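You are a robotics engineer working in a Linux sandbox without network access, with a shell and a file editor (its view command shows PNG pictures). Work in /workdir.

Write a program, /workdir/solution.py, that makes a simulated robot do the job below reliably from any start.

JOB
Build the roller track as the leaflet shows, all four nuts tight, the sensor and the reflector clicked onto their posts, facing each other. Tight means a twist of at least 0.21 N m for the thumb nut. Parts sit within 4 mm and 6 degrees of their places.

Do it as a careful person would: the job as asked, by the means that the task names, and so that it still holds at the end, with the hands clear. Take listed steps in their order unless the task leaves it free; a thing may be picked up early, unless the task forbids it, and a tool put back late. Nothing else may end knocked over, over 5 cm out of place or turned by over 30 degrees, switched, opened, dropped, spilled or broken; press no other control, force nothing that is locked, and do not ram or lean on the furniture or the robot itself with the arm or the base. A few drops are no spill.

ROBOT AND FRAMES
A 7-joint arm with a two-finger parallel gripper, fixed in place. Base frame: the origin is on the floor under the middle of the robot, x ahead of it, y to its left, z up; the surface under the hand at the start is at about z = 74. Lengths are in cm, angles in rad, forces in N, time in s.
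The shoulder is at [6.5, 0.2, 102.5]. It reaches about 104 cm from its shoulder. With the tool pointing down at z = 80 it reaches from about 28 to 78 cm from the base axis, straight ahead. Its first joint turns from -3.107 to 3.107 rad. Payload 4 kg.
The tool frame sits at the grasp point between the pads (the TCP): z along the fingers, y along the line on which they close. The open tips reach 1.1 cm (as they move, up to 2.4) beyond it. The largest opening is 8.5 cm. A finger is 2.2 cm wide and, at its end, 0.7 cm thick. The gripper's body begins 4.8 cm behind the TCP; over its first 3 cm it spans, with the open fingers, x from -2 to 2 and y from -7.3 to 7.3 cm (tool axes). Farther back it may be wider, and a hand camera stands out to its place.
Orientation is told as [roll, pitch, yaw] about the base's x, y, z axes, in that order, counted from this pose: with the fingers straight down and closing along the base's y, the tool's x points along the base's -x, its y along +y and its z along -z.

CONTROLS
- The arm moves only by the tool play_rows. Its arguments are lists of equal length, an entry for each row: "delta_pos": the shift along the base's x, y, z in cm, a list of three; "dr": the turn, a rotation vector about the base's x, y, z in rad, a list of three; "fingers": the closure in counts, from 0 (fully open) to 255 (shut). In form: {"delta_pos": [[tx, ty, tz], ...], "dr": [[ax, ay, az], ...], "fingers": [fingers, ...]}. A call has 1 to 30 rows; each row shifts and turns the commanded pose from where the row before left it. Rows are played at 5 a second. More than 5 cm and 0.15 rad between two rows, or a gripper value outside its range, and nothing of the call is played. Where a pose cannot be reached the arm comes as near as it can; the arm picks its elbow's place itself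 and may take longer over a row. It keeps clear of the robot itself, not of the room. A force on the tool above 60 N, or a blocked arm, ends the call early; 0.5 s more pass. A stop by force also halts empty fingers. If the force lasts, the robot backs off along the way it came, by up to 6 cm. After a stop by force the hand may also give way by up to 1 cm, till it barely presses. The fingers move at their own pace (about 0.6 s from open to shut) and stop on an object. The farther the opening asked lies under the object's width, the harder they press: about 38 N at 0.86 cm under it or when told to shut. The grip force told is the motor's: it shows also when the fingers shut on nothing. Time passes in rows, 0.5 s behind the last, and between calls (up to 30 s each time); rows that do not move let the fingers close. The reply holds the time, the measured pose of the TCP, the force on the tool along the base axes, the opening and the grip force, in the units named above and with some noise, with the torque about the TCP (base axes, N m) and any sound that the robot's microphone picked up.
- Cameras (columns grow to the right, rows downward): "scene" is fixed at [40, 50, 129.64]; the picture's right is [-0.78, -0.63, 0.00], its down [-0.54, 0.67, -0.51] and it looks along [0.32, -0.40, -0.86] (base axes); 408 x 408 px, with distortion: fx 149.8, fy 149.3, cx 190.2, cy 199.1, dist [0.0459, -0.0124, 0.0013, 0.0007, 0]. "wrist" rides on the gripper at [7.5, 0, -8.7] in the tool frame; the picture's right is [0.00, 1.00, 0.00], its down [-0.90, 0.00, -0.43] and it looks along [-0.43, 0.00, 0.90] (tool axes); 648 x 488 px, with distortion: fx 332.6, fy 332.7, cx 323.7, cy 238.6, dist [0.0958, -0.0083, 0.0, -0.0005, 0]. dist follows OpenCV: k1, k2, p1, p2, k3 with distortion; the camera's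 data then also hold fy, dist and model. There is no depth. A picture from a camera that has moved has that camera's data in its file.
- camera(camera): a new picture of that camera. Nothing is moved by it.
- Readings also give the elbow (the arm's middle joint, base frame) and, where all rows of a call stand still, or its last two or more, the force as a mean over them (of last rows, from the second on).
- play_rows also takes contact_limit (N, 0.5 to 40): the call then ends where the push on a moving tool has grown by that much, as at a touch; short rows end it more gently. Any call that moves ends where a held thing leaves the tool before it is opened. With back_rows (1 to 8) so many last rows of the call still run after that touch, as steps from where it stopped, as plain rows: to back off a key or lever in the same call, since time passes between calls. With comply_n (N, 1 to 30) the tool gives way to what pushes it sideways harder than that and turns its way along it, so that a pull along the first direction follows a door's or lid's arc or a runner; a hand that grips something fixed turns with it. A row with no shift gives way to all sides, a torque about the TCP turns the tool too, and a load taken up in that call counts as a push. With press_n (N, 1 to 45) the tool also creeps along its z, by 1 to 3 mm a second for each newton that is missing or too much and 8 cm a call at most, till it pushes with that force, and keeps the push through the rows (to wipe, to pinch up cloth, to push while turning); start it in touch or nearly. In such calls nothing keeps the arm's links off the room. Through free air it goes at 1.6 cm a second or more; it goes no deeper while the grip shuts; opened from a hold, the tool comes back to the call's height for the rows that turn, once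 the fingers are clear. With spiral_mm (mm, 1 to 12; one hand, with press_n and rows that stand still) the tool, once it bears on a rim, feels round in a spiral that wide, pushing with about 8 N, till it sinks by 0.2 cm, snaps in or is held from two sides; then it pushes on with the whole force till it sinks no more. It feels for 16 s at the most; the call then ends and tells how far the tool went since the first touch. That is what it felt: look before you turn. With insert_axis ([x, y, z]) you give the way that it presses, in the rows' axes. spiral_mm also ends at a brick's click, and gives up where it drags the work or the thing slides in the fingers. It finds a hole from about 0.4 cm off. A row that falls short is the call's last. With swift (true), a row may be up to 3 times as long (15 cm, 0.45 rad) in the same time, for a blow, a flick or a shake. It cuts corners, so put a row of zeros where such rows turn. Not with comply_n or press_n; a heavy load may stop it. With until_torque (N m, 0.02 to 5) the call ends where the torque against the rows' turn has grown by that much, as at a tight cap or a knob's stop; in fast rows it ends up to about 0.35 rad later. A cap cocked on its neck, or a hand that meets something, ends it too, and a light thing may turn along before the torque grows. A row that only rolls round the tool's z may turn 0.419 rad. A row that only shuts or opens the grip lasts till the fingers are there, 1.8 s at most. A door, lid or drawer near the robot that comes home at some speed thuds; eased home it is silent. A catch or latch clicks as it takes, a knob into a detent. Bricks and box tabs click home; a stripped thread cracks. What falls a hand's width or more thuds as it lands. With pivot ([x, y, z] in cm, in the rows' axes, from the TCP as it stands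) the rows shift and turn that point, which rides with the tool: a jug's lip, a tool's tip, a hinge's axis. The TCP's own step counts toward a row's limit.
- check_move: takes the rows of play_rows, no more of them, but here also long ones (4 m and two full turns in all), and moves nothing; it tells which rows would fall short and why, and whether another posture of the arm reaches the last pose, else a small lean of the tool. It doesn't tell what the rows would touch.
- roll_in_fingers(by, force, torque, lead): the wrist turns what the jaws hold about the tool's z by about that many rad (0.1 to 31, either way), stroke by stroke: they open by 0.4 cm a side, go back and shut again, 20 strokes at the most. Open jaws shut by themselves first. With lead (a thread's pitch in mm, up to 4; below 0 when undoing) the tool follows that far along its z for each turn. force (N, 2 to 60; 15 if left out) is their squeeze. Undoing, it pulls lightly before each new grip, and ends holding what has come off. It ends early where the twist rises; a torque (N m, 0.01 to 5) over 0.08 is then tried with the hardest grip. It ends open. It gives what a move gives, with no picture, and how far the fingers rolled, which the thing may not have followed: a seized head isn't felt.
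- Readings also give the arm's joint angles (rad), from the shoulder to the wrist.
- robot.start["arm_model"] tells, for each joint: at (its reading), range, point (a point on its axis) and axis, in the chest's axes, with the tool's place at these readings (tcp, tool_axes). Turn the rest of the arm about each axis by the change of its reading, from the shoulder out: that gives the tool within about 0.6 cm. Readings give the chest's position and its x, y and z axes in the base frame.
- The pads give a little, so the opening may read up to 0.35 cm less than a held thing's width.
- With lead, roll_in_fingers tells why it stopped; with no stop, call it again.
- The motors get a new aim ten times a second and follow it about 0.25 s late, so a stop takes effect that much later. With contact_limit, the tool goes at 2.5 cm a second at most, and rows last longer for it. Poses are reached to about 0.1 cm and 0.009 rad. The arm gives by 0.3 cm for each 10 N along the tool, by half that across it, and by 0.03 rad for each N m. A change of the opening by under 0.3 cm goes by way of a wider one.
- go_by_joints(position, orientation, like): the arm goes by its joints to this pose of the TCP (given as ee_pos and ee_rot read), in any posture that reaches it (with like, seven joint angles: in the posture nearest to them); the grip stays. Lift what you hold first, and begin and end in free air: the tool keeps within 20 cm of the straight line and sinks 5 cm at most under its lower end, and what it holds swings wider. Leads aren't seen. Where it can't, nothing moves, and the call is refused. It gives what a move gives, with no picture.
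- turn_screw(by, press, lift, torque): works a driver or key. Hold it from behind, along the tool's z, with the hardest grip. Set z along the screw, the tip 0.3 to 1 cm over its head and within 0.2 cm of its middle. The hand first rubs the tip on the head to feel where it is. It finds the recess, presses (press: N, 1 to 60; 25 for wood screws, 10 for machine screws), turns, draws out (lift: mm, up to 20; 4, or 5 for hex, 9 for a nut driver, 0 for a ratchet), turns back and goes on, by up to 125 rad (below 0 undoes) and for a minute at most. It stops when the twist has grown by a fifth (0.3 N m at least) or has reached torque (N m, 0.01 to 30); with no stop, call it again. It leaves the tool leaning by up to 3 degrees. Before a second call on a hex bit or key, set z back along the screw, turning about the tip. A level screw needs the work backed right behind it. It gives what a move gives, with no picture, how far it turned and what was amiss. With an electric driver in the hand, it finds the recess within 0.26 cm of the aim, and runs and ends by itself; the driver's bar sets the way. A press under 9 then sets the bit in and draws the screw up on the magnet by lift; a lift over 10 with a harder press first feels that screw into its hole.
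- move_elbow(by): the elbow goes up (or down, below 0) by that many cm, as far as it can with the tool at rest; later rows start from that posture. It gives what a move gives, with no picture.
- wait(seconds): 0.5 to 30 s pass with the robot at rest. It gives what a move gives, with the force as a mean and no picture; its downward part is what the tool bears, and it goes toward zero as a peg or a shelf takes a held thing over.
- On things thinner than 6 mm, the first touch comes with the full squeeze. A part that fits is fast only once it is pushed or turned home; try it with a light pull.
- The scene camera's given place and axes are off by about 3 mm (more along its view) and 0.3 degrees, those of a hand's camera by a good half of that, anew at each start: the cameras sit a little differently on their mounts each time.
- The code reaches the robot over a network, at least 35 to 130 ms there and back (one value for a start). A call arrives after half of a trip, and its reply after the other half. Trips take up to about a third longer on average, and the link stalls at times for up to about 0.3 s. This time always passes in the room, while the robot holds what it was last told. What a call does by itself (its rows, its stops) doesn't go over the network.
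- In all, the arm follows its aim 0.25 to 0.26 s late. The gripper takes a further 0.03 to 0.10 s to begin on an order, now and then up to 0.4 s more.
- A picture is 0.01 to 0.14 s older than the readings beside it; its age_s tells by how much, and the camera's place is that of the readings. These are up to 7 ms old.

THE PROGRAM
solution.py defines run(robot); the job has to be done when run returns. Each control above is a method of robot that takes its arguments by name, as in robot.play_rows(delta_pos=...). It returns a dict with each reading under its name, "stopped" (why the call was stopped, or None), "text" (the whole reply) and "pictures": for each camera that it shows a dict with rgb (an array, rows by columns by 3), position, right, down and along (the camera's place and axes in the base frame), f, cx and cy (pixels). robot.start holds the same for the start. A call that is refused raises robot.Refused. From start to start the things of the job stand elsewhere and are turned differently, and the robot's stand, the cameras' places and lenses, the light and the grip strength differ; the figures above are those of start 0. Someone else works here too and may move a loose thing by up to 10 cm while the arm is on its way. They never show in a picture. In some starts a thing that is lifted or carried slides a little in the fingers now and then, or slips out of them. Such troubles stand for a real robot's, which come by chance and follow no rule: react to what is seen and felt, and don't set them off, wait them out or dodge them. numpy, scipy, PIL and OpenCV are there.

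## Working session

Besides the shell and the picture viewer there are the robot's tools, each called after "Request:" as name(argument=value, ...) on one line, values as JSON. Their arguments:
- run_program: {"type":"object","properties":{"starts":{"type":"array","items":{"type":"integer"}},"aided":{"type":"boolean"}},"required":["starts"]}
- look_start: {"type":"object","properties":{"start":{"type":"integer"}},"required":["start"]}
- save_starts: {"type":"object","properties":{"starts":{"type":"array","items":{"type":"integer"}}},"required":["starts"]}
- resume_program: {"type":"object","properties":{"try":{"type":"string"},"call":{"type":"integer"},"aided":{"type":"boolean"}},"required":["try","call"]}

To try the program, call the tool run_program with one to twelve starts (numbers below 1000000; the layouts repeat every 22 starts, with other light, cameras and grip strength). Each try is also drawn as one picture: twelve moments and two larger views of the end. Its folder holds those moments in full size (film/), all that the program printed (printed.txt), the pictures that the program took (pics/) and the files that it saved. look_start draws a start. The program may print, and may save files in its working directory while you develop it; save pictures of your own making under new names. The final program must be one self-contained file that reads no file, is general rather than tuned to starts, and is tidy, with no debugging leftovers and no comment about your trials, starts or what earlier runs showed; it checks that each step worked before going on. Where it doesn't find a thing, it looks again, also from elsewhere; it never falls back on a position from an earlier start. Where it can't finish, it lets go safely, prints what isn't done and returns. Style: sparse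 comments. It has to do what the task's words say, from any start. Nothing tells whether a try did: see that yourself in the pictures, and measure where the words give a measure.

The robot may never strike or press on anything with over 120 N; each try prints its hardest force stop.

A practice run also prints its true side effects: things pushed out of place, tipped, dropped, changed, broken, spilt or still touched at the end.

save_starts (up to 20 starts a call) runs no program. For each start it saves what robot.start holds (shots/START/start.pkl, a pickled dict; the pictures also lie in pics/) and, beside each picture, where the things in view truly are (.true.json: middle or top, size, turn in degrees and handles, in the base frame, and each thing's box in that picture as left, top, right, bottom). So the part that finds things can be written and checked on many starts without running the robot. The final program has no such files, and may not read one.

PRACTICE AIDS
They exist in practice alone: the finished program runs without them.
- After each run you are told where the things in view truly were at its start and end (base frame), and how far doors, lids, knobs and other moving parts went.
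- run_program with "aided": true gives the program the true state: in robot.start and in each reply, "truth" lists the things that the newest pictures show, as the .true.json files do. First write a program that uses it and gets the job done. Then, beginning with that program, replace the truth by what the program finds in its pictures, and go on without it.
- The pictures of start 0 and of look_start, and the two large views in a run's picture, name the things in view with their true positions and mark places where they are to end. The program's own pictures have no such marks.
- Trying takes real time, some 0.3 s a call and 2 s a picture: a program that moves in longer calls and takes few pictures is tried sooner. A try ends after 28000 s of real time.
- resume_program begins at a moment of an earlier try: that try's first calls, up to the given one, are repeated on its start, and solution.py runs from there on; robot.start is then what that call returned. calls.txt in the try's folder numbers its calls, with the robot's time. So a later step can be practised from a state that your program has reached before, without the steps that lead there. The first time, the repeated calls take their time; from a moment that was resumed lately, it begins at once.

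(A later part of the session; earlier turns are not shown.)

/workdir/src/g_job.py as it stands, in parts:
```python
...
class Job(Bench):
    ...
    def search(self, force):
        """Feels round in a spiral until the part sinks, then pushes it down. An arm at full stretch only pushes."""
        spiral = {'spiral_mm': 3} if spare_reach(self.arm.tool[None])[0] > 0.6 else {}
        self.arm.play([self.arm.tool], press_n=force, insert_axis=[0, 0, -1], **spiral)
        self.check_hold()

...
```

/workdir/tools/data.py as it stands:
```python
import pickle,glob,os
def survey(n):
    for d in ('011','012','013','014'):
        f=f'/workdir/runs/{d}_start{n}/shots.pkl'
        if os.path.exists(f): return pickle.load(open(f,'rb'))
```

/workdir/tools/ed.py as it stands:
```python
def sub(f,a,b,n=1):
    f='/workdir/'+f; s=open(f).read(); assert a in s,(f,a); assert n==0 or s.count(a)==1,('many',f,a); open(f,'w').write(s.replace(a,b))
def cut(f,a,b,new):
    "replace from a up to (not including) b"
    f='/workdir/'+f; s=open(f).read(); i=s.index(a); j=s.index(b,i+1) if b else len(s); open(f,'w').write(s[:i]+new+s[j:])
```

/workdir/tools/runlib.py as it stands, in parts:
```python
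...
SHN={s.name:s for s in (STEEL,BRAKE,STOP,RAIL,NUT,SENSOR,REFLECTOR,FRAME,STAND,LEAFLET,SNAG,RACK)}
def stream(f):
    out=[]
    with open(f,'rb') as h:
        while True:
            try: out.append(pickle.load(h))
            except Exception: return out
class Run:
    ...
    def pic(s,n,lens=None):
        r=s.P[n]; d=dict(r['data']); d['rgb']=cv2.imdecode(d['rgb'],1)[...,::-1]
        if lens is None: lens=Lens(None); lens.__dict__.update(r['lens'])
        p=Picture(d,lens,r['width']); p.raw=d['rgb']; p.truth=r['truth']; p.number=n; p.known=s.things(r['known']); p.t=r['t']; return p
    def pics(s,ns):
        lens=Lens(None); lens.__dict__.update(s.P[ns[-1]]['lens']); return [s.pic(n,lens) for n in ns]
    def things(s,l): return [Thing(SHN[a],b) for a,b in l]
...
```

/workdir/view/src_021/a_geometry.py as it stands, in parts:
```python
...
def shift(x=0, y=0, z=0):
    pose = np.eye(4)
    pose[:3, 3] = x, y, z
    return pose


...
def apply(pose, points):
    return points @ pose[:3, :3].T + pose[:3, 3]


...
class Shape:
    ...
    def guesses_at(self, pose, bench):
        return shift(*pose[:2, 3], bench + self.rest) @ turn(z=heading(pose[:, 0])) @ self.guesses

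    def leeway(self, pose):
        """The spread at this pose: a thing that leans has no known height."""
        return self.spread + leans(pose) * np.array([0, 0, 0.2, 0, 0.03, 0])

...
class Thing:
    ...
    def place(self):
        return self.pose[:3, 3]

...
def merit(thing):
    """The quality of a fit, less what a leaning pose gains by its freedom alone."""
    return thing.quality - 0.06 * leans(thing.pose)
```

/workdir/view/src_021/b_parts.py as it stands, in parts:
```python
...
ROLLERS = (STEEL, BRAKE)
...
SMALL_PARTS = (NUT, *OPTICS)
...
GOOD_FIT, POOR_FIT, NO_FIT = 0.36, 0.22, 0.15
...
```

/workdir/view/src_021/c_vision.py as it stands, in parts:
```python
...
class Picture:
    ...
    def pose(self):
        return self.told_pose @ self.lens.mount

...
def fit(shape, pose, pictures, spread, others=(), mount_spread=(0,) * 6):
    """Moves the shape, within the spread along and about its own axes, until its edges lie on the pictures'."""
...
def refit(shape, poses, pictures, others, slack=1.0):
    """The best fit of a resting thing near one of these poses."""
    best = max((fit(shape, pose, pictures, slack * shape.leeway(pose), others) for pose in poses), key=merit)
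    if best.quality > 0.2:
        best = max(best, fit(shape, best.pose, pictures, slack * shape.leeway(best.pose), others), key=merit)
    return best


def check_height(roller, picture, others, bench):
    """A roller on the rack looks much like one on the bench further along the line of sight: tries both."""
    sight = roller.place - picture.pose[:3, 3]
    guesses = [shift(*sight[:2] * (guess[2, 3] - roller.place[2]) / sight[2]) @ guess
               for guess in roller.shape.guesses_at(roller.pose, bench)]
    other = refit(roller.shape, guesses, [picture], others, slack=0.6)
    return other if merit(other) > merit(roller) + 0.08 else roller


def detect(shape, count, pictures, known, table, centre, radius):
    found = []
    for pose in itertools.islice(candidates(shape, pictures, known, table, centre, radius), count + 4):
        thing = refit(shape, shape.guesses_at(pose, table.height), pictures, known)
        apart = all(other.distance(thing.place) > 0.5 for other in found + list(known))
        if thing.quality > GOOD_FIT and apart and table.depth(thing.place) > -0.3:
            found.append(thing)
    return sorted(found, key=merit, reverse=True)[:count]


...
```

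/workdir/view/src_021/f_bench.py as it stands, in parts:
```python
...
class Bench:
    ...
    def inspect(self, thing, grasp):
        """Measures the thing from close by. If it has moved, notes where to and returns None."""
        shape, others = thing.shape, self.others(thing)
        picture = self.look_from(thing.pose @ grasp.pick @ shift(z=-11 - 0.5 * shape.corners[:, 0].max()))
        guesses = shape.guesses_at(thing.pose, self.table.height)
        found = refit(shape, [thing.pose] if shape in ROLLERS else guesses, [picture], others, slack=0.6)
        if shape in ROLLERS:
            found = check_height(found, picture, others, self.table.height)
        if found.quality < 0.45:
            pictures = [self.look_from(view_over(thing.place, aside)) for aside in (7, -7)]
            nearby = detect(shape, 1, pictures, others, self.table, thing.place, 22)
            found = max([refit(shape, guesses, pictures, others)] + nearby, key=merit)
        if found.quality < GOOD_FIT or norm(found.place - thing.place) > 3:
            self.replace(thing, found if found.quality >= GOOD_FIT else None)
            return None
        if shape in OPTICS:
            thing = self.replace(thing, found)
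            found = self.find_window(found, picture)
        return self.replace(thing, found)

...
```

```bash
cd /workdir && awk '/======== nut 4/{f=1} f' runs/022_start96/log.txt | head -44 | cut -c1-250; grep -n "light sensor" runs/022_start96/log.txt | head -5 | cut -c1-200; grep -c HEARD runs/022_start96/log.txt; grep -n "heard" runs/022_start96/log.txt | cut -c1-60,150-400
```

```text
 1598.1 > mount ======== nut 4
 1603.4    .447 play_rows [-9.99, 50.0, -6.1, 20]  [39.42, 61.36, 90.24] F [-0.1, 0.4, -0.3] Mz 0.01 w 8.51 j3/7 -0.178 0.056  
 1603.4   pic 82
 1603.4 > inspect reflector q0.89 [39.68, 61.61, 76.1] yaw 156 err [-0.02, 0.01, -0.0] yaw 157.0 tilt 0
 1606.1    .449 play_rows [0.26, 0.25, -8.99, 7]  [39.71, 61.91, 81.34] F [-0.2, 0.0, 0.1] Mz 0.0 w 5.04 j3/7 -0.175 0.044  
 1606.1   pic 83
 1606.1   fit pick reflector pic [83] q 0.85 [39.69, 61.59, 76.1] moved [-0.01, 0.01, -0.0] [0.0, 0.0, 0.001] err [-0.01, -0.01, -0.0] yaw 157.0 tilt 0
 1607.3    .451 play_rows [-0.02, -0.32, -0.09, 1]  [39.73, 61.58, 81.32] F [0.0, 0.0, 0.0] Mz 0.0 w 5.04 j3/7 -0.175 0.033  
 1609.8    .452 play_rows [-0.04, 0.01, -2.91, 10] {'contact_limit': 4.0} [39.58, 61.37, 78.29] F [-0.8, -0.5, -0.4] Mz -0.01 w 5.04 j3/7 -0.173 0.033  
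 1610.6    .453 play_rows [0.11, 0.22, 0.12, 1]  [39.68, 61.57, 78.42] F [0.1, 1.2, 0.3] Mz -0.04 w 5.04 j3/7 -0.171 0.03  
 1611.6    .454 play_rows [0.0, 0.0, 0.0, 1]  [39.69, 61.55, 78.41] F [0.1, 0.4, 0.0] Mz 0.0 w 3.62 j3/7 -0.176 0.035  
 1612.8    .455 play_rows [0.0, 0.0, 3.0, 3]  [39.7, 61.49, 81.45] F [-0.3, -0.7, -0.2] Mz 0.01 w 3.62 j3/7 -0.176 0.038  
 1612.8 > pick cost 0.0 opening 5.0 hold [0.03, 0.0, 2.31] [70.21, 78.41, -0.0, -0.0, 0.08]
 1619.5    .456 play_rows [6.45, -42.07, 6.56, 30]  [46.13, 19.57, 87.93] F [0.0, 0.5, 0.1] Mz 0.02 w 3.62 j3/7 -0.712 2.246  
 1619.5   pic 84
 1619.5   fit gauge reflector pic [84] q 0.91 [46.05, 19.59, 85.77] moved [-0.03, -0.05, 0.11] [0.011, 0.0, 0.0] err [-0.15, -0.01, 0.07] yaw -90.0 tilt 1
 1619.5   fit align frame pic [84] q 0.47 [58.64, 20.02, 74.0] moved [0.0, 0.13, 0.0] [0.0, 0.0, -0.0] err [0.14, 0.02, 0.0] yaw -90.0 tilt 0
 1620.6    .458 play_rows [0.16, -0.18, -1.13, 1]  [46.33, 19.36, 86.73] F [-1.0, -0.1, -0.5] Mz -0.01 w 3.62 j3/7 -0.702 2.246  
 1622.2    .459 play_rows [-0.04, 0.03, -1.23, 7] {'contact_limit': 4} [46.26, 19.36, 86.33] F [-0.4, 0.1, 0.4] Mz 0.01 w 3.62 j3/7 -0.698 2.241 stopped in row 5: TOUCH 
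 1625.2    .460 play_rows [0.0, 0.0, 0.0, 1] {'press_n': 20, 'insert_axis': [0, 0, -1], 'spiral_mm': 3} [46.08, 19.39, 85.18] F [0.0, -0.1, 1.6] Mz 0.02 w 3.62 j3/7 -0.682 2.215 stopped in row 1: it sank and bears again, or is held from two sides; th
 1625.2 > click_on True gap -0.02 snap
 1626.2    .461 play_rows [0.0, 0.0, 0.0, 1]  [46.09, 19.39, 85.18] F [-0.4, -0.6, 0.2] Mz 0.02 w 4.25 j3/7 -0.682 2.215  
 1627.8    .462 play_rows [0.0, 0.0, 4.0, 5]  [46.13, 19.44, 89.21] F [-0.2, 0.5, -0.1] Mz -0.01 w 4.25 j3/7 -0.728 2.26  
 1630.2    .463 play_rows [0.02, 0.04, 8.0, 7]  [46.19, 19.41, 97.01] F [-0.1, 0.6, 0.6] Mz 0.02 w 8.54 j3/7 -0.792 2.337  
 1630.2   pic 85
 1630.2   fit check_frame frame pic [85] q 0.40 [58.6, 20.02, 74.0] moved [0.0, 0.09, 0.0] [0.0, 0.0, -0.001] err [0.1, 0.02, 0.0] yaw -90.0 tilt 0
 1630.2   fit check_frame frame pic [85] q 0.39 [58.64, 20.01, 74.0] moved [0.01, 0.12, 0.0] [0.0, 0.0, -0.003] err [0.14, 0.01, 0.0] yaw -90.0 tilt 0
 1630.2   fit seen_at reflector pic [85] q 0.91 [46.08, 19.41, 82.91] moved [0.0, -0.03, 0.01] [0.0, 0.0, 0.001] err [-0.02, 0.01, 0.01] yaw -90.0 tilt 0
 1630.2 > mount ======== reflector
 1636.3    .465 play_rows [2.17, 36.16, -6.81, 22]  [48.32, 55.67, 90.39] F [-0.1, 0.4, -0.4] Mz 0.01 w 8.54 j3/7 -0.333 0.801  
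 1636.3   pic 86
 1639.9    .467 play_rows [-5.73, 3.86, 7.71, 13]  [42.65, 59.47, 98.13] F [-0.6, -0.2, -1.4] Mz -0.01 w 8.54 j3/7 -0.223 -0.129  
 1639.9   pic 87
 1642.7    .469 play_rows [11.06, -8.41, -0.03, 9]  [53.61, 51.08, 97.85] F [0.2, 0.1, 0.0] Mz 0.01 w 8.54 j3/7 -0.183 -0.103  
 1642.7   pic 88
 1642.7 > inspect q0.00 MOVED
 1642.7 !! mount no light sensor is in sight
 1645.3    .471 play_rows [0.0, 0.0, 4.0, 5]  [53.59, 51.2, 102.03] F [0.4, 0.2, -0.1] Mz 0.02 w 8.54 j3/7 -0.188 -0.091  
 1649.6    .472 play_rows [-44.88, -3.28, 3.97, 18]  [8.7, 47.78, 106.05] F [0.0, -0.4, -0.2] Mz -0.01 w 8.54 j3/7 -0.426 -0.147  
 1649.6   pic 89
 1653.0    .474 play_rows [26.6, -9.76, -0.05, 13]  [35.26, 38.16, 105.87] F [-1.1, -0.7, 0.3] Mz 0.02 w 8.54 j3/7 -0.222 -0.072  
 1653.0   pic 90
 1656.5    .476 play_rows [16.39, -23.32, 0.13, 13]  [52.0, 14.68, 106.03] F [-0.5, 0.8, 0.2] Mz -0.01 w 8.54 j3/7 -0.005 0.003  
 1656.5   pic 91
46:          light sensor q0.54 [48.36, 55.57, 76.1] yaw 12 err [-0.0, -0.0, 0.0] yaw 12.0 tilt 0
649: 1642.7 !! mount no light sensor is in sight
670:          light sensor q0.37 [88.5, -33.62, 76.1] yaw -22 err [50.24, -69.5, 0.7] yaw -48.0 tilt 72
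679: 1697.4 !! mount no light sensor is in sight
709: 1753.0 !! mount no light sensor is in sight
0
632: 1625.2    .460 play_rows [0.0, 0.0, 0.0, 1] {'press_n':Mz 0.02 w 3.62 j3/7 -0.682 2.215 stopped in row 1: it sank and bears again, or is held from two sides; the commanded pose is now the measured one {'the tool went since the first touch': [-0.16, 0.04, -1.1], 'heard': 'snap'}
```

```bash
cd /workdir/tools && cat runlib.py | head -60; python - <<'E'
from runlib import *
P=stream('/workdir/runs/022_start96/pics.pkl')
last={}
for i,r in enumerate(P):
    for nm in ('light sensor','guide rail','thumb nut','reflector'):
        c=sorted((tuple(np.round(t['centre'],0)),t['tilt']) for t in r['truth'] if t['name']==nm)
        new=[x for x in c if x not in last.setdefault(nm,set())]
        last[nm]|=set(c)
        if new and 30<i<90 or (new and nm=='light sensor'): print(i,round(r['t']),nm,[([float(v) for v in a],b) for a,b in new])
E
```

```text
from lib import *
SHN={s.name:s for s in (STEEL,BRAKE,STOP,RAIL,NUT,SENSOR,REFLECTOR,FRAME,STAND,LEAFLET,SNAG,RACK)}
def stream(f):
    out=[]
    with open(f,'rb') as h:
        while True:
            try: out.append(pickle.load(h))
            except Exception: return out
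class Run:
    def __init__(s,name):
        s.dir=glob.glob(f'/workdir/runs/{name}')[0]; s.P=stream(s.dir+'/pics.pkl'); s.F=stream(s.dir+'/fits.pkl')
    def pic(s,n,lens=None):
        r=s.P[n]; d=dict(r['data']); d['rgb']=cv2.imdecode(d['rgb'],1)[...,::-1]
        if lens is None: lens=Lens(None); lens.__dict__.update(r['lens'])
        p=Picture(d,lens,r['width']); p.raw=d['rgb']; p.truth=r['truth']; p.number=n; p.known=s.things(r['known']); p.t=r['t']; return p
    def pics(s,ns):
        lens=Lens(None); lens.__dict__.update(s.P[ns[-1]]['lens']); return [s.pic(n,lens) for n in ns]
    def things(s,l): return [Thing(SHN[a],b) for a,b in l]
def label(im,t):
    im=np.ascontiguousarray(im); cv2.putText(im,str(t),(4,16),0,.5,(0,0,0),3); cv2.putText(im,str(t),(4,16),0,.5,(0,255,255),1); return im
def sheet(ims,cols,name='view/v.png'):
    h=max(i.shape[0] for i in ims); w=max(i.shape[1] for i in ims); rows=-(-len(ims)//cols); o=np.zeros((rows*h,cols*w,3),np.uint8)
    for k,i in enumerate(ims): o[k//cols*h:k//cols*h+i.shape[0],k%cols*w:k%cols*w+i.shape[1]]=i
    cv2.imwrite('/workdir/'+name,o)
if __name__=='__main__':
    # runlib.py RUN "[pic numbers]" [scale] [cols] : pictures with the last fit made on each
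    R=Run(sys.argv[1]); ims=[]; s=float(sys.argv[3]) if len(sys.argv)>3 else 1
    for n in eval(sys.argv[2]):
        p=R.pic(n); F=[f for f in R.F if n in f['pics']]
        T=[Thing(SHN[f['shape']],f['found']) for f in F] if 'raw' not in sys.argv else []
        if 'known' in sys.argv: T=[t for t in p.known if t.shape is not STAND]
        ims.append(label(draw(p,T,s),f"{n} t{p.t:.0f} "+' '.join(f['who'] for f in F)))
    sheet(ims,int(sys.argv[4]) if len(sys.argv)>4 and sys.argv[4].isdigit() else 2)
0 13 light sensor [([48.0, 56.0, 76.0], 0)]
45 436 guide rail [([68.0, 22.0, 86.0], 0)]
46 466 guide rail [([68.0, 21.0, 80.0], 0)]
48 483 guide rail [([63.0, 58.0, 75.0], 0)]
49 496 light sensor [([40.0, 38.0, 76.0], 0)]
49 496 guide rail [([47.0, 42.0, 78.0], 3)]
49 496 thumb nut [([39.0, 46.0, 75.0], 0), ([42.0, 36.0, 75.0], 0)]
50 510 light sensor [([39.0, 36.0, 75.0], 72)]
50 510 guide rail [([47.0, 42.0, 75.0], 0)]
50 510 thumb nut [([43.0, 35.0, 75.0], 0)]
55 537 guide rail [([49.0, 21.0, 86.0], 1)]
56 553 guide rail [([49.0, 21.0, 80.0], 0)]
59 572 thumb nut [([67.0, 31.0, 86.0], 1)]
60 798 thumb nut [([68.0, 31.0, 82.0], 0)]
66 825 light sensor [([38.0, 36.0, 75.0], 72)]
66 825 thumb nut [([67.0, 12.0, 86.0], 1)]
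67 1047 thumb nut [([68.0, 11.0, 82.0], 0)]
70 1067 thumb nut [([42.0, 52.0, 78.0], 1)]
71 1076 thumb nut [([42.0, 52.0, 75.0], 0)]
73 1090 thumb nut [([50.0, 31.0, 85.0], 0)]
74 1315 thumb nut [([49.0, 31.0, 82.0], 0)]
77 1336 thumb nut [([52.0, 50.0, 78.0], 0)]
78 1346 thumb nut [([52.0, 50.0, 75.0], 0)]
80 1359 thumb nut [([49.0, 11.0, 86.0], 0)]
81 1598 thumb nut [([49.0, 11.0, 82.0], 0)]
84 1620 reflector [([46.0, 20.0, 86.0], 1)]
85 1630 reflector [([46.0, 19.0, 83.0], 0)]
```

```bash
cd /workdir && awk '/======== rail 1/{f=1} /======== rail 2/{f=0} f' runs/022_start96/log.txt | cut -c1-230 | head -42; sed -n 36,52p runs/022_start96/log.txt | cut -c1-140
```

```text
  466.1 > mount ======== rail 1
  473.4    .211 play_rows [-7.77, 31.85, -1.26, 27]  [59.22, 55.9, 92.94] F [0.1, 0.7, 0.0] Mz 0.04 w 8.52 j3/7 0.192 -1.421  
  473.4   pic 47
  473.4 > inspect guide rail q0.93 [71.46, 55.5, 75.1] yaw 162 err [-0.04, 0.1, -0.0] yaw -18.0 tilt 0
  481.6    .213 play_rows [10.26, -0.28, -11.5, 30]  [69.48, 55.51, 81.42] F [-0.9, 0.2, -0.4] Mz 0.01 w 3.88 j3/7 -0.136 1.459  
  483.1    .214 play_rows [0.75, -0.07, -1.28, 5]  [70.26, 55.5, 80.13] F [0.0, 0.0, -0.3] Mz 0.0 w 3.88 j3/7 -0.141 1.674  
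  483.1   pic 48
  483.1   fit pick guide rail pic [48] q 0.39 [71.28, 54.97, 75.1] moved [0.0, 0.56, -0.0] [0.0, 0.0, -0.005] err [8.58, -2.93, -0.0] yaw -19.0 tilt 0
  484.2    .216 play_rows [-0.21, -0.47, 0.03, 1]  [70.02, 54.93, 80.16] F [-0.7, 0.8, 0.5] Mz 0.05 w 3.88 j3/7 -0.134 1.637  
  487.5    .217 play_rows [0.03, 0.1, -3.06, 11] {'contact_limit': 4.0} [70.06, 55.13, 76.98] F [0.3, 0.3, 0.1] Mz 0.01 w 3.88 j3/7 -0.131 1.639  
  488.4    .218 play_rows [-0.01, -0.1, 0.12, 1]  [70.14, 54.97, 77.12] F [-0.2, -0.3, 0.5] Mz 0.02 w 3.88 j3/7 -0.126 1.616  
  489.2    .219 play_rows [-0.09, 0.06, -0.02, 1]  [69.95, 55.0, 77.09] F [-0.4, -0.9, -0.4] Mz 0.0 w 3.88 j3/7 -0.124 1.623  
  490.3    .220 play_rows [0.06, 0.02, 0.0, 1]  [69.98, 55.01, 77.16] F [0.5, -0.2, 0.3] Mz 0.03 w 3.88 j3/7 -0.127 1.625  
  491.3    .221 play_rows [0.0, 0.0, 0.0, 1]  [70.03, 55.04, 77.46] F [0.0, -0.9, 4.1] Mz 0.02 w 2.44 j3/7 -0.127 1.628  
  492.5    .222 play_rows [0.0, 0.0, 3.0, 3]  [69.97, 55.1, 80.2] F [-0.3, 0.2, -1.6] Mz -0.02 w 2.44 j3/7 -0.129 1.642  
  492.5 > pick cost 8.7 opening 3.9 hold [0.35, 0.0, 2.66] [84.92, 77.1, -0.43, -0.46, 2.04]
  496.1    .223 play_rows [-15.14, -11.42, -0.21, 13]  [54.82, 43.67, 79.99] F [0.2, 0.0, 1.0] Mz -0.14 w 2.45 j3/7 -0.047 1.464  
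  496.1   pic 49
  496.1   fit gauge guide rail pic [49] q 0.47 [55.9, 43.98, 77.7] moved [-0.0, -0.03, 0.1] [0.0, -0.009, -0.014] err [8.7, 2.28, -0.2] yaw 14.0 tilt 3
  497.2    .225 play_rows [0.0, -0.04, -1.41, 1]  [54.69, 43.55, 78.56] F [0.0, 0.4, -0.5] Mz -0.06 w 2.39 j3/7 0.021 1.375  
  498.7    .226 play_rows [0.13, 0.08, -1.98, 10] {'contact_limit': 3} [54.77, 43.57, 78.02] F [0.8, 0.3, 1.1] Mz -0.04 w 2.39 j3/7 0.044 1.34 stopped in row 5: TOUCH 
  499.7    .227 play_rows [0.0, 0.0, 0.0, 1]  [54.87, 43.57, 78.0] F [0.4, -0.2, 0.3] Mz -0.01 w 3.16 j3/7 0.065 1.307  
  501.3    .228 play_rows [0.0, 0.0, 4.0, 5]  [54.87, 43.65, 82.07] F [0.3, 0.8, 0.7] Mz -0.04 w 3.16 j3/7 -0.052 1.48  
  501.3 > put_down [56.0, 44.0, 75.1]
  508.9    .229 play_rows [3.42, 0.97, 13.21, 30]  [58.24, 44.58, 95.19] F [1.1, -0.5, 1.0] Mz 0.0 w 8.47 j3/7 0.01 -0.328  
  510.3    .230 play_rows [-0.04, -0.11, 0.47, 4]  [58.17, 44.43, 95.68] F [0.7, 0.5, -0.3] Mz -0.03 w 8.47 j3/7 0.019 -0.433  
  510.3   pic 50
  514.0    .232 play_rows [-7.06, 4.57, 1.42, 13]  [51.07, 49.11, 97.05] F [-0.5, 0.0, 0.6] Mz -0.02 w 8.47 j3/7 -0.105 -0.068  
  514.0   pic 51
  516.6    .234 play_rows [9.27, -10.6, 0.05, 9]  [60.38, 38.47, 97.29] F [-0.3, -0.1, -0.3] Mz -0.05 w 8.47 j3/7 -0.059 -0.042  
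  516.6   pic 52
  516.6 > inspect q0.00 MOVED
  522.0    .236 play_rows [-10.92, 4.19, -1.52, 11]  [49.48, 42.46, 95.68] F [0.8, -0.3, 0.1] Mz 0.01 w 8.47 j3/7 0.052 -0.6  
  522.0   pic 53
  522.0 > inspect guide rail q0.88 [47.01, 42.31, 75.1] yaw 8 err [0.01, 0.11, 0.0] yaw 8.0 tilt 0
  525.4    .238 play_rows [0.01, 0.21, -16.22, 9]  [49.5, 42.79, 79.54] F [0.2, -0.2, -0.5] Mz 0.0 w 3.94 j3/7 0.065 -0.597  
  525.4   pic 54
  525.4   fit pick guide rail pic [54] q 0.98 [47.03, 42.31, 75.1] moved [0.02, -0.0, -0.0] [0.0, 0.0, 0.0] err [0.03, 0.11, 0.0] yaw 8.0 tilt 0
  526.4    .240 play_rows [0.01, -0.12, -0.08, 1]  [49.5, 42.76, 79.28] F [0.8, 0.0, -1.2] Mz 0.03 w 3.94 j3/7 0.059 -0.59  
  527.2    .241 play_rows [0.01, -0.09, 0.18, 1]  [49.54, 42.71, 79.55] F [0.1, -0.7, 0.2] Mz 0.01 w 3.94 j3/7 0.063 -0.59  
  529.3    .242 play_rows [-0.03, -0.04, -2.05, 7] {'contact_limit': 4.0} [49.56, 42.64, 77.47] F [0.3, 0.0, -0.4] Mz 0.08 w 3.94 j3/7 0.058 -0.586  
  530.5    .243 play_rows [0.0, 0.0, 0.0, 1]  [49.58, 42.69, 77.53] F [0.0, 0.0, 0.2] Mz 0.05 w 2.37 j3/7 0.058 -0.586  
          roller rack q1.00 [46.59, -12.5, 74.0] yaw 89 
          guide rail q0.90 [71.42, 55.5, 75.1] yaw 162 err [-0.08, 0.1, -0.0] yaw -18.0 tilt 0
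          guide rail q0.84 [56.78, 40.66, 75.11] yaw 178 err [-0.02, 0.06, 0.01] yaw -2.0 tilt 0
          end stop q0.78 [41.92, 18.48, 76.74] yaw 96 err [0.02, 0.08, 0.04] yaw -174.0 tilt 0
          steel roller q0.76 [54.83, -12.66, 76.41] yaw 89 err [0.03, 0.04, 0.01] yaw -91.0 tilt 0
          steel roller q0.71 [43.8, -12.43, 76.41] yaw 89 err [0.0, 0.07, 0.01] yaw -91.0 tilt 0
          steel roller q0.69 [75.27, 3.44, 75.25] yaw 92 err [-0.03, 0.04, 0.05] yaw -88.0 tilt 0
          steel roller q0.68 [60.34, -12.77, 76.4] yaw 89 err [0.04, 0.03, 0.0] yaw -91.0 tilt 0
          steel roller q0.60 [34.5, -19.69, 75.25] yaw 94 err [-0.0, 0.01, 0.05] yaw 94.0 tilt 0
          brake roller q0.72 [49.34, -12.54, 76.41] yaw 89 err [0.04, 0.06, 0.01] yaw -91.0 tilt 0
          light sensor q0.54 [48.36, 55.57, 76.1] yaw 12 err [-0.0, -0.0, 0.0] yaw 12.0 tilt 0
          reflector q0.85 [39.64, 61.59, 76.1] yaw 157 err [-0.06, -0.01, -0.0] yaw 157.0 tilt 0
          thumb nut q0.69 [44.51, 48.52, 74.87] yaw 0 err [0.01, 0.02, -0.03] yaw -46.0 tilt 0
          thumb nut q0.69 [39.59, 46.29, 74.87] yaw 0 err [-0.01, 0.09, -0.03] yaw -87.0 tilt 0
          thumb nut q0.66 [59.32, 69.22, 74.87] yaw 0 err [-0.08, 0.02, -0.03] yaw 88.0 tilt 0
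          thumb nut q0.66 [48.32, 72.03, 74.87] yaw 0 err [0.02, 0.03, -0.03] yaw -98.0 tilt 0
  135.3    .32 play_rows [49.67, -58.68, -20.74, 27]  [75.31, 3.37, 92.32] F [0.1, -0.3, 0.0] Mz -0.02 w 8.52 j3/7 -0.351 1.492  
```

```bash
cd /workdir && cat > tools/t_pickq.py <<'E'
import re,glob,sys,numpy as np
rows={};bad=[]
for d in sorted(sum((glob.glob('/workdir/runs/'+a) for a in sys.argv[1].split(',')),[])):
    iq=None;pq=None
    for l in open(d+'/log.txt'):
        m=re.search(r'> inspect (.*?) q([\d.]+)',l)
        if m: iq=float(m[2])
        m=re.search(r'fit (pick|gauge) (.*?) pic .*? q ([\d.]+) (\[.*?\]) moved (\[.*?\]) .*?err (\[.*?\])',l)
        if m and iq:
            q=float(m[3]);e=np.linalg.norm(eval(m[6]))
            if e>.7: bad.append((d[14:],m[1],m[2],iq,q,m[5],m[6]))
            else: rows.setdefault((m[1],m[2]),[]).append((q,q/iq))
for k,v in sorted(rows.items()):
    v=np.array(v); print(k,len(v),'q',np.percentile(v[:,0],(0,1,3,10,50)).round(2),'ratio',np.percentile(v[:,1],(0,1,3,10,50)).round(2))
for b in bad: print(*b)
E
python tools/t_pickq.py "017*,019*,020*,022*" | cut -c1-170
```

```text
('gauge', 'brake roller') 47 q [0.59 0.61 0.64 0.67 0.74] ratio [0.71 0.73 0.75 0.78 0.87]
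('gauge', 'end stop') 47 q [0.77 0.77 0.78 0.82 0.91] ratio [0.81 0.81 0.82 0.85 0.96]
('gauge', 'guide rail') 120 q [0.51 0.62 0.64 0.69 0.78] ratio [0.54 0.67 0.69 0.72 0.81]
('gauge', 'light sensor') 55 q [0.46 0.47 0.51 0.54 0.64] ratio [0.73 0.73 0.74 0.77 0.99]
('gauge', 'reflector') 63 q [0.46 0.47 0.47 0.66 0.79] ratio [0.64 0.66 0.7  0.74 0.98]
('gauge', 'steel roller') 246 q [0.33 0.55 0.62 0.68 0.78] ratio [0.67 0.8  0.87 0.93 1.07]
('gauge', 'thumb nut') 219 q [0.41 0.47 0.5  0.52 0.6 ] ratio [0.58 0.59 0.67 0.75 0.9 ]
('pick', 'brake roller') 48 q [0.57 0.59 0.63 0.67 0.76] ratio [0.72 0.74 0.76 0.79 0.89]
('pick', 'end stop') 47 q [0.77 0.79 0.82 0.84 0.92] ratio [0.88 0.88 0.89 0.92 0.97]
('pick', 'guide rail') 104 q [0.67 0.76 0.78 0.8  0.91] ratio [0.77 0.78 0.86 0.88 0.94]
('pick', 'light sensor') 52 q [0.49 0.5  0.52 0.54 0.63] ratio [0.75 0.8  0.84 0.86 0.96]
('pick', 'reflector') 61 q [0.27 0.28 0.33 0.64 0.86] ratio [0.71 0.73 0.74 0.8  0.98]
('pick', 'steel roller') 248 q [0.36 0.44 0.46 0.56 0.68] ratio [0.61 0.69 0.74 0.81 0.92]
('pick', 'thumb nut') 222 q [0.27 0.28 0.32 0.39 0.59] ratio [0.42 0.44 0.49 0.61 0.87]
017_start13 pick steel roller 0.57 0.28 [-0.03, 0.23, -0.0] [-0.57, -0.62, 1.2]
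017_start17 pick thumb nut 0.67 0.0 [0.0, 0.0, -0.0] [6.47, -0.39, -0.03]
017_start4 pick steel roller 0.52 0.0 [-0.01, 0.02, -0.0] [-3.18, -4.9, -0.05]
019_start18 pick light sensor 0.67 0.0 [-0.0, 0.0, 0.0] [-4.33, -2.99, -0.0]
019_start20 pick thumb nut 0.63 0.01 [-0.01, 0.01, -0.0] [-5.14, 0.42, -0.03]
019_start49 pick guide rail 0.96 0.0 [-0.0, 0.01, 0.0] [-4.12, -8.03, 0.0]
019_start52 pick steel roller 0.79 0.08 [-0.05, -0.14, 0.0] [-1.24, 4.72, -0.05]
019_start63 pick steel roller 0.61 0.09 [-0.03, -0.45, 0.0] [2.84, 6.74, -0.05]
020_start67 pick thumb nut 0.64 0.01 [0.0, 0.0, -0.0] [-0.67, 9.71, -0.03]
020_start73 pick guide rail 0.93 0.07 [-0.0, -0.07, 0.0] [-5.49, 4.34, 0.0]
020_start87 pick guide rail 0.86 0.03 [-0.01, 0.03, -0.0] [4.37, -1.39, 0.0]
022_start92 pick steel roller 0.68 0.05 [0.01, -0.21, 0.0] [-3.39, -5.53, -0.06]
022_start93 gauge reflector 0.38 0.49 [0.01, 0.1, 0.15] [0.72, 0.1, 0.24]
022_start96 pick guide rail 0.93 0.39 [0.0, 0.56, -0.0] [8.58, -2.93, -0.0]
022_start96 gauge guide rail 0.93 0.47 [-0.0, -0.03, 0.1] [8.7, 2.28, -0.2]
022_start97 pick guide rail 0.98 0.0 [-0.0, 0.0, 0.0] [-8.99, -0.33, -0.0]
022_start98 gauge steel roller 0.64 0.64 [-0.19, 0.02, -0.67] [-0.05, -0.16, -0.75]
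```

```bash
cd /workdir && cat > tools/t_optic.py <<'E'
import re,glob,sys,numpy as np
R=[]
for d in sorted(sum((glob.glob('/workdir/runs/'+a) for a in sys.argv[1].split(',')),[])):
    cur=None
    for l in open(d+'/log.txt'):
        m=re.search(r'> pick cost (\S+) opening (\S+) hold (\[.*?\]) (\[.*?\])',l)
        if m: cur=[d[14:],eval(m[3]),[]]
        m=re.search(r'> click_on (\w+) gap (\S+)',l)
        if m:
            cur[2].append((m[1][0],float(m[2])))
            if len(cur[2])==1: R.append(cur)
R.sort(key=lambda r:abs(r[1][0]))
print(len(R)); print('gaps ok',np.percentile([r[2][-1][1] for r in R if r[2][-1][0]=='T'],(0,5,25,50,75,95,100)))
for r in R:
    if abs(r[1][0])>.1 or len(r[2])>1: print(r[0],r[1][0],r[2])
E
python tools/t_optic.py "017*,019*,020*,022*" | paste - - | cut -c1-200; grep -A12 "click_on False" runs/022_start94/log.txt | cut -c1-130,200-420
```

```text
87	gaps ok [-0.52  -0.07  -0.03   0.     0.03   0.068  0.28 ]
019_start65 0.02 [('F', 0.92), ('F', 0.64), ('F', -0.34), ('T', -0.52)]	022_start93 0.05 [('F', 1.09), ('F', 1.07), ('F', 1.02), ('F', 1.06)]
022_start94 0.06 [('F', -0.06), ('T', -0.07)]	022_start101 -0.11 [('T', -0.04)]
019_start49 -0.12 [('T', 0.04)]	022_start91 -0.13 [('T', 0.02)]
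022_start90 -0.14 [('T', 0.02)]	019_start13 -0.15 [('T', 0.0)]
022_start92 -0.15 [('T', -0.04)]	017_start17 0.16 [('T', 0.02)]
020_start70 -0.16 [('T', -0.0)]	020_start68 -0.19 [('T', 0.0)]
017_start2 -0.2 [('T', -0.02)]	017_start7 0.2 [('T', 0.06)]
020_start71 -0.23 [('T', -0.07)]	017_start15 0.25 [('T', 0.04)]
020_start67 -0.26 [('T', 0.03)]	019_start45 -0.3 [('T', -0.0)]
022_start89 -0.35 [('T', 0.02)]	020_start71 0.36 [('T', -0.01)]
022_start93 0.4 [('F', 0.1), ('F', 0.16), ('F', 0.14), ('F', 0.15)]	019_start49 0.42 [('T', 0.07)]
 1518.0 > click_on False gap -0.06 
 1520.0    .372 play_rows [0.01, -0.05, 2.86, 6]  [66.01, -9.03, 88.16] F [-0.4, 0.1, -0.2] Mz -0.01 w 3.01 j3/7 -0.281 0.005  
 1520.0   pic 74
 1520.0   fit gauge light sensor pic [74] q 0.65 [65.93, -9.05, 85.7] moved [-0.0, -0.03, -0.06] [0.022, 0.001, -0.001] err [-0.24
 1520.0   fit align frame pic [74] q 0.40 [53.44, -8.26, 74.0] moved [0.01, -0.18, 0.0] [0.0, 0.0, 0.0] err [-0.26, -0.06, 0.0] ya
 1521.2    .374 play_rows [-0.18, -0.01, -1.19, 1]  [65.83, -9.12, 86.95] F [0.1, 0.4, -0.8] Mz 0.01 w 3.01 j3/7 -0.274 0.005  
 1522.0    .375 play_rows [-0.0, 0.08, 0.02, 1]  [65.85, -9.03, 87.04] F [0.7, -0.4, -1.1] Mz -0.01 w 3.01 j3/7 -0.274 0.003  
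 1523.7    .376 play_rows [-0.02, -0.01, -1.37, 7] {'contact_limit': 4} [65.84, -9.0, 86.51] F [-0.7, -0.1, 1.9] Mz -0.01 w 3.01 j
 1527.4    .377 play_rows [0.0, 0.0, 0.0, 1] {'press_n': 20, 'insert_axis': [0, 0, -1], 'spiral_mm': 3} [65.99, -9.02, 85.3] F [-0 sank and bears again, or is held from two sides; the commanded pose is now the measured one {'the tool went since the first touch': [0.15, -0.01, -1.2], 'heard': 'snap'}
 1527.4 > click_on True gap -0.07 snap
 1528.4    .378 play_rows [0.0, 0.0, 0.0, 1]  [65.98, -9.02, 85.29] F [0.1, 0.7, -0.6] Mz 0.01 w 3.83 j3/7 -0.267 -0.002  
 1530.0    .379 play_rows [0.0, 0.0, 4.0, 5]  [66.02, -9.01, 89.3] F [0.0, 0.7, -0.1] Mz 0.01 w 3.83 j3/7 -0.271 0.009  
 1532.5    .380 play_rows [0.17, -0.0, 8.0, 7]  [66.23, -9.01, 97.28] F [0.2, 0.0, 0.2] Mz 0.01 w 8.52 j3/7 -0.269 0.035  
```

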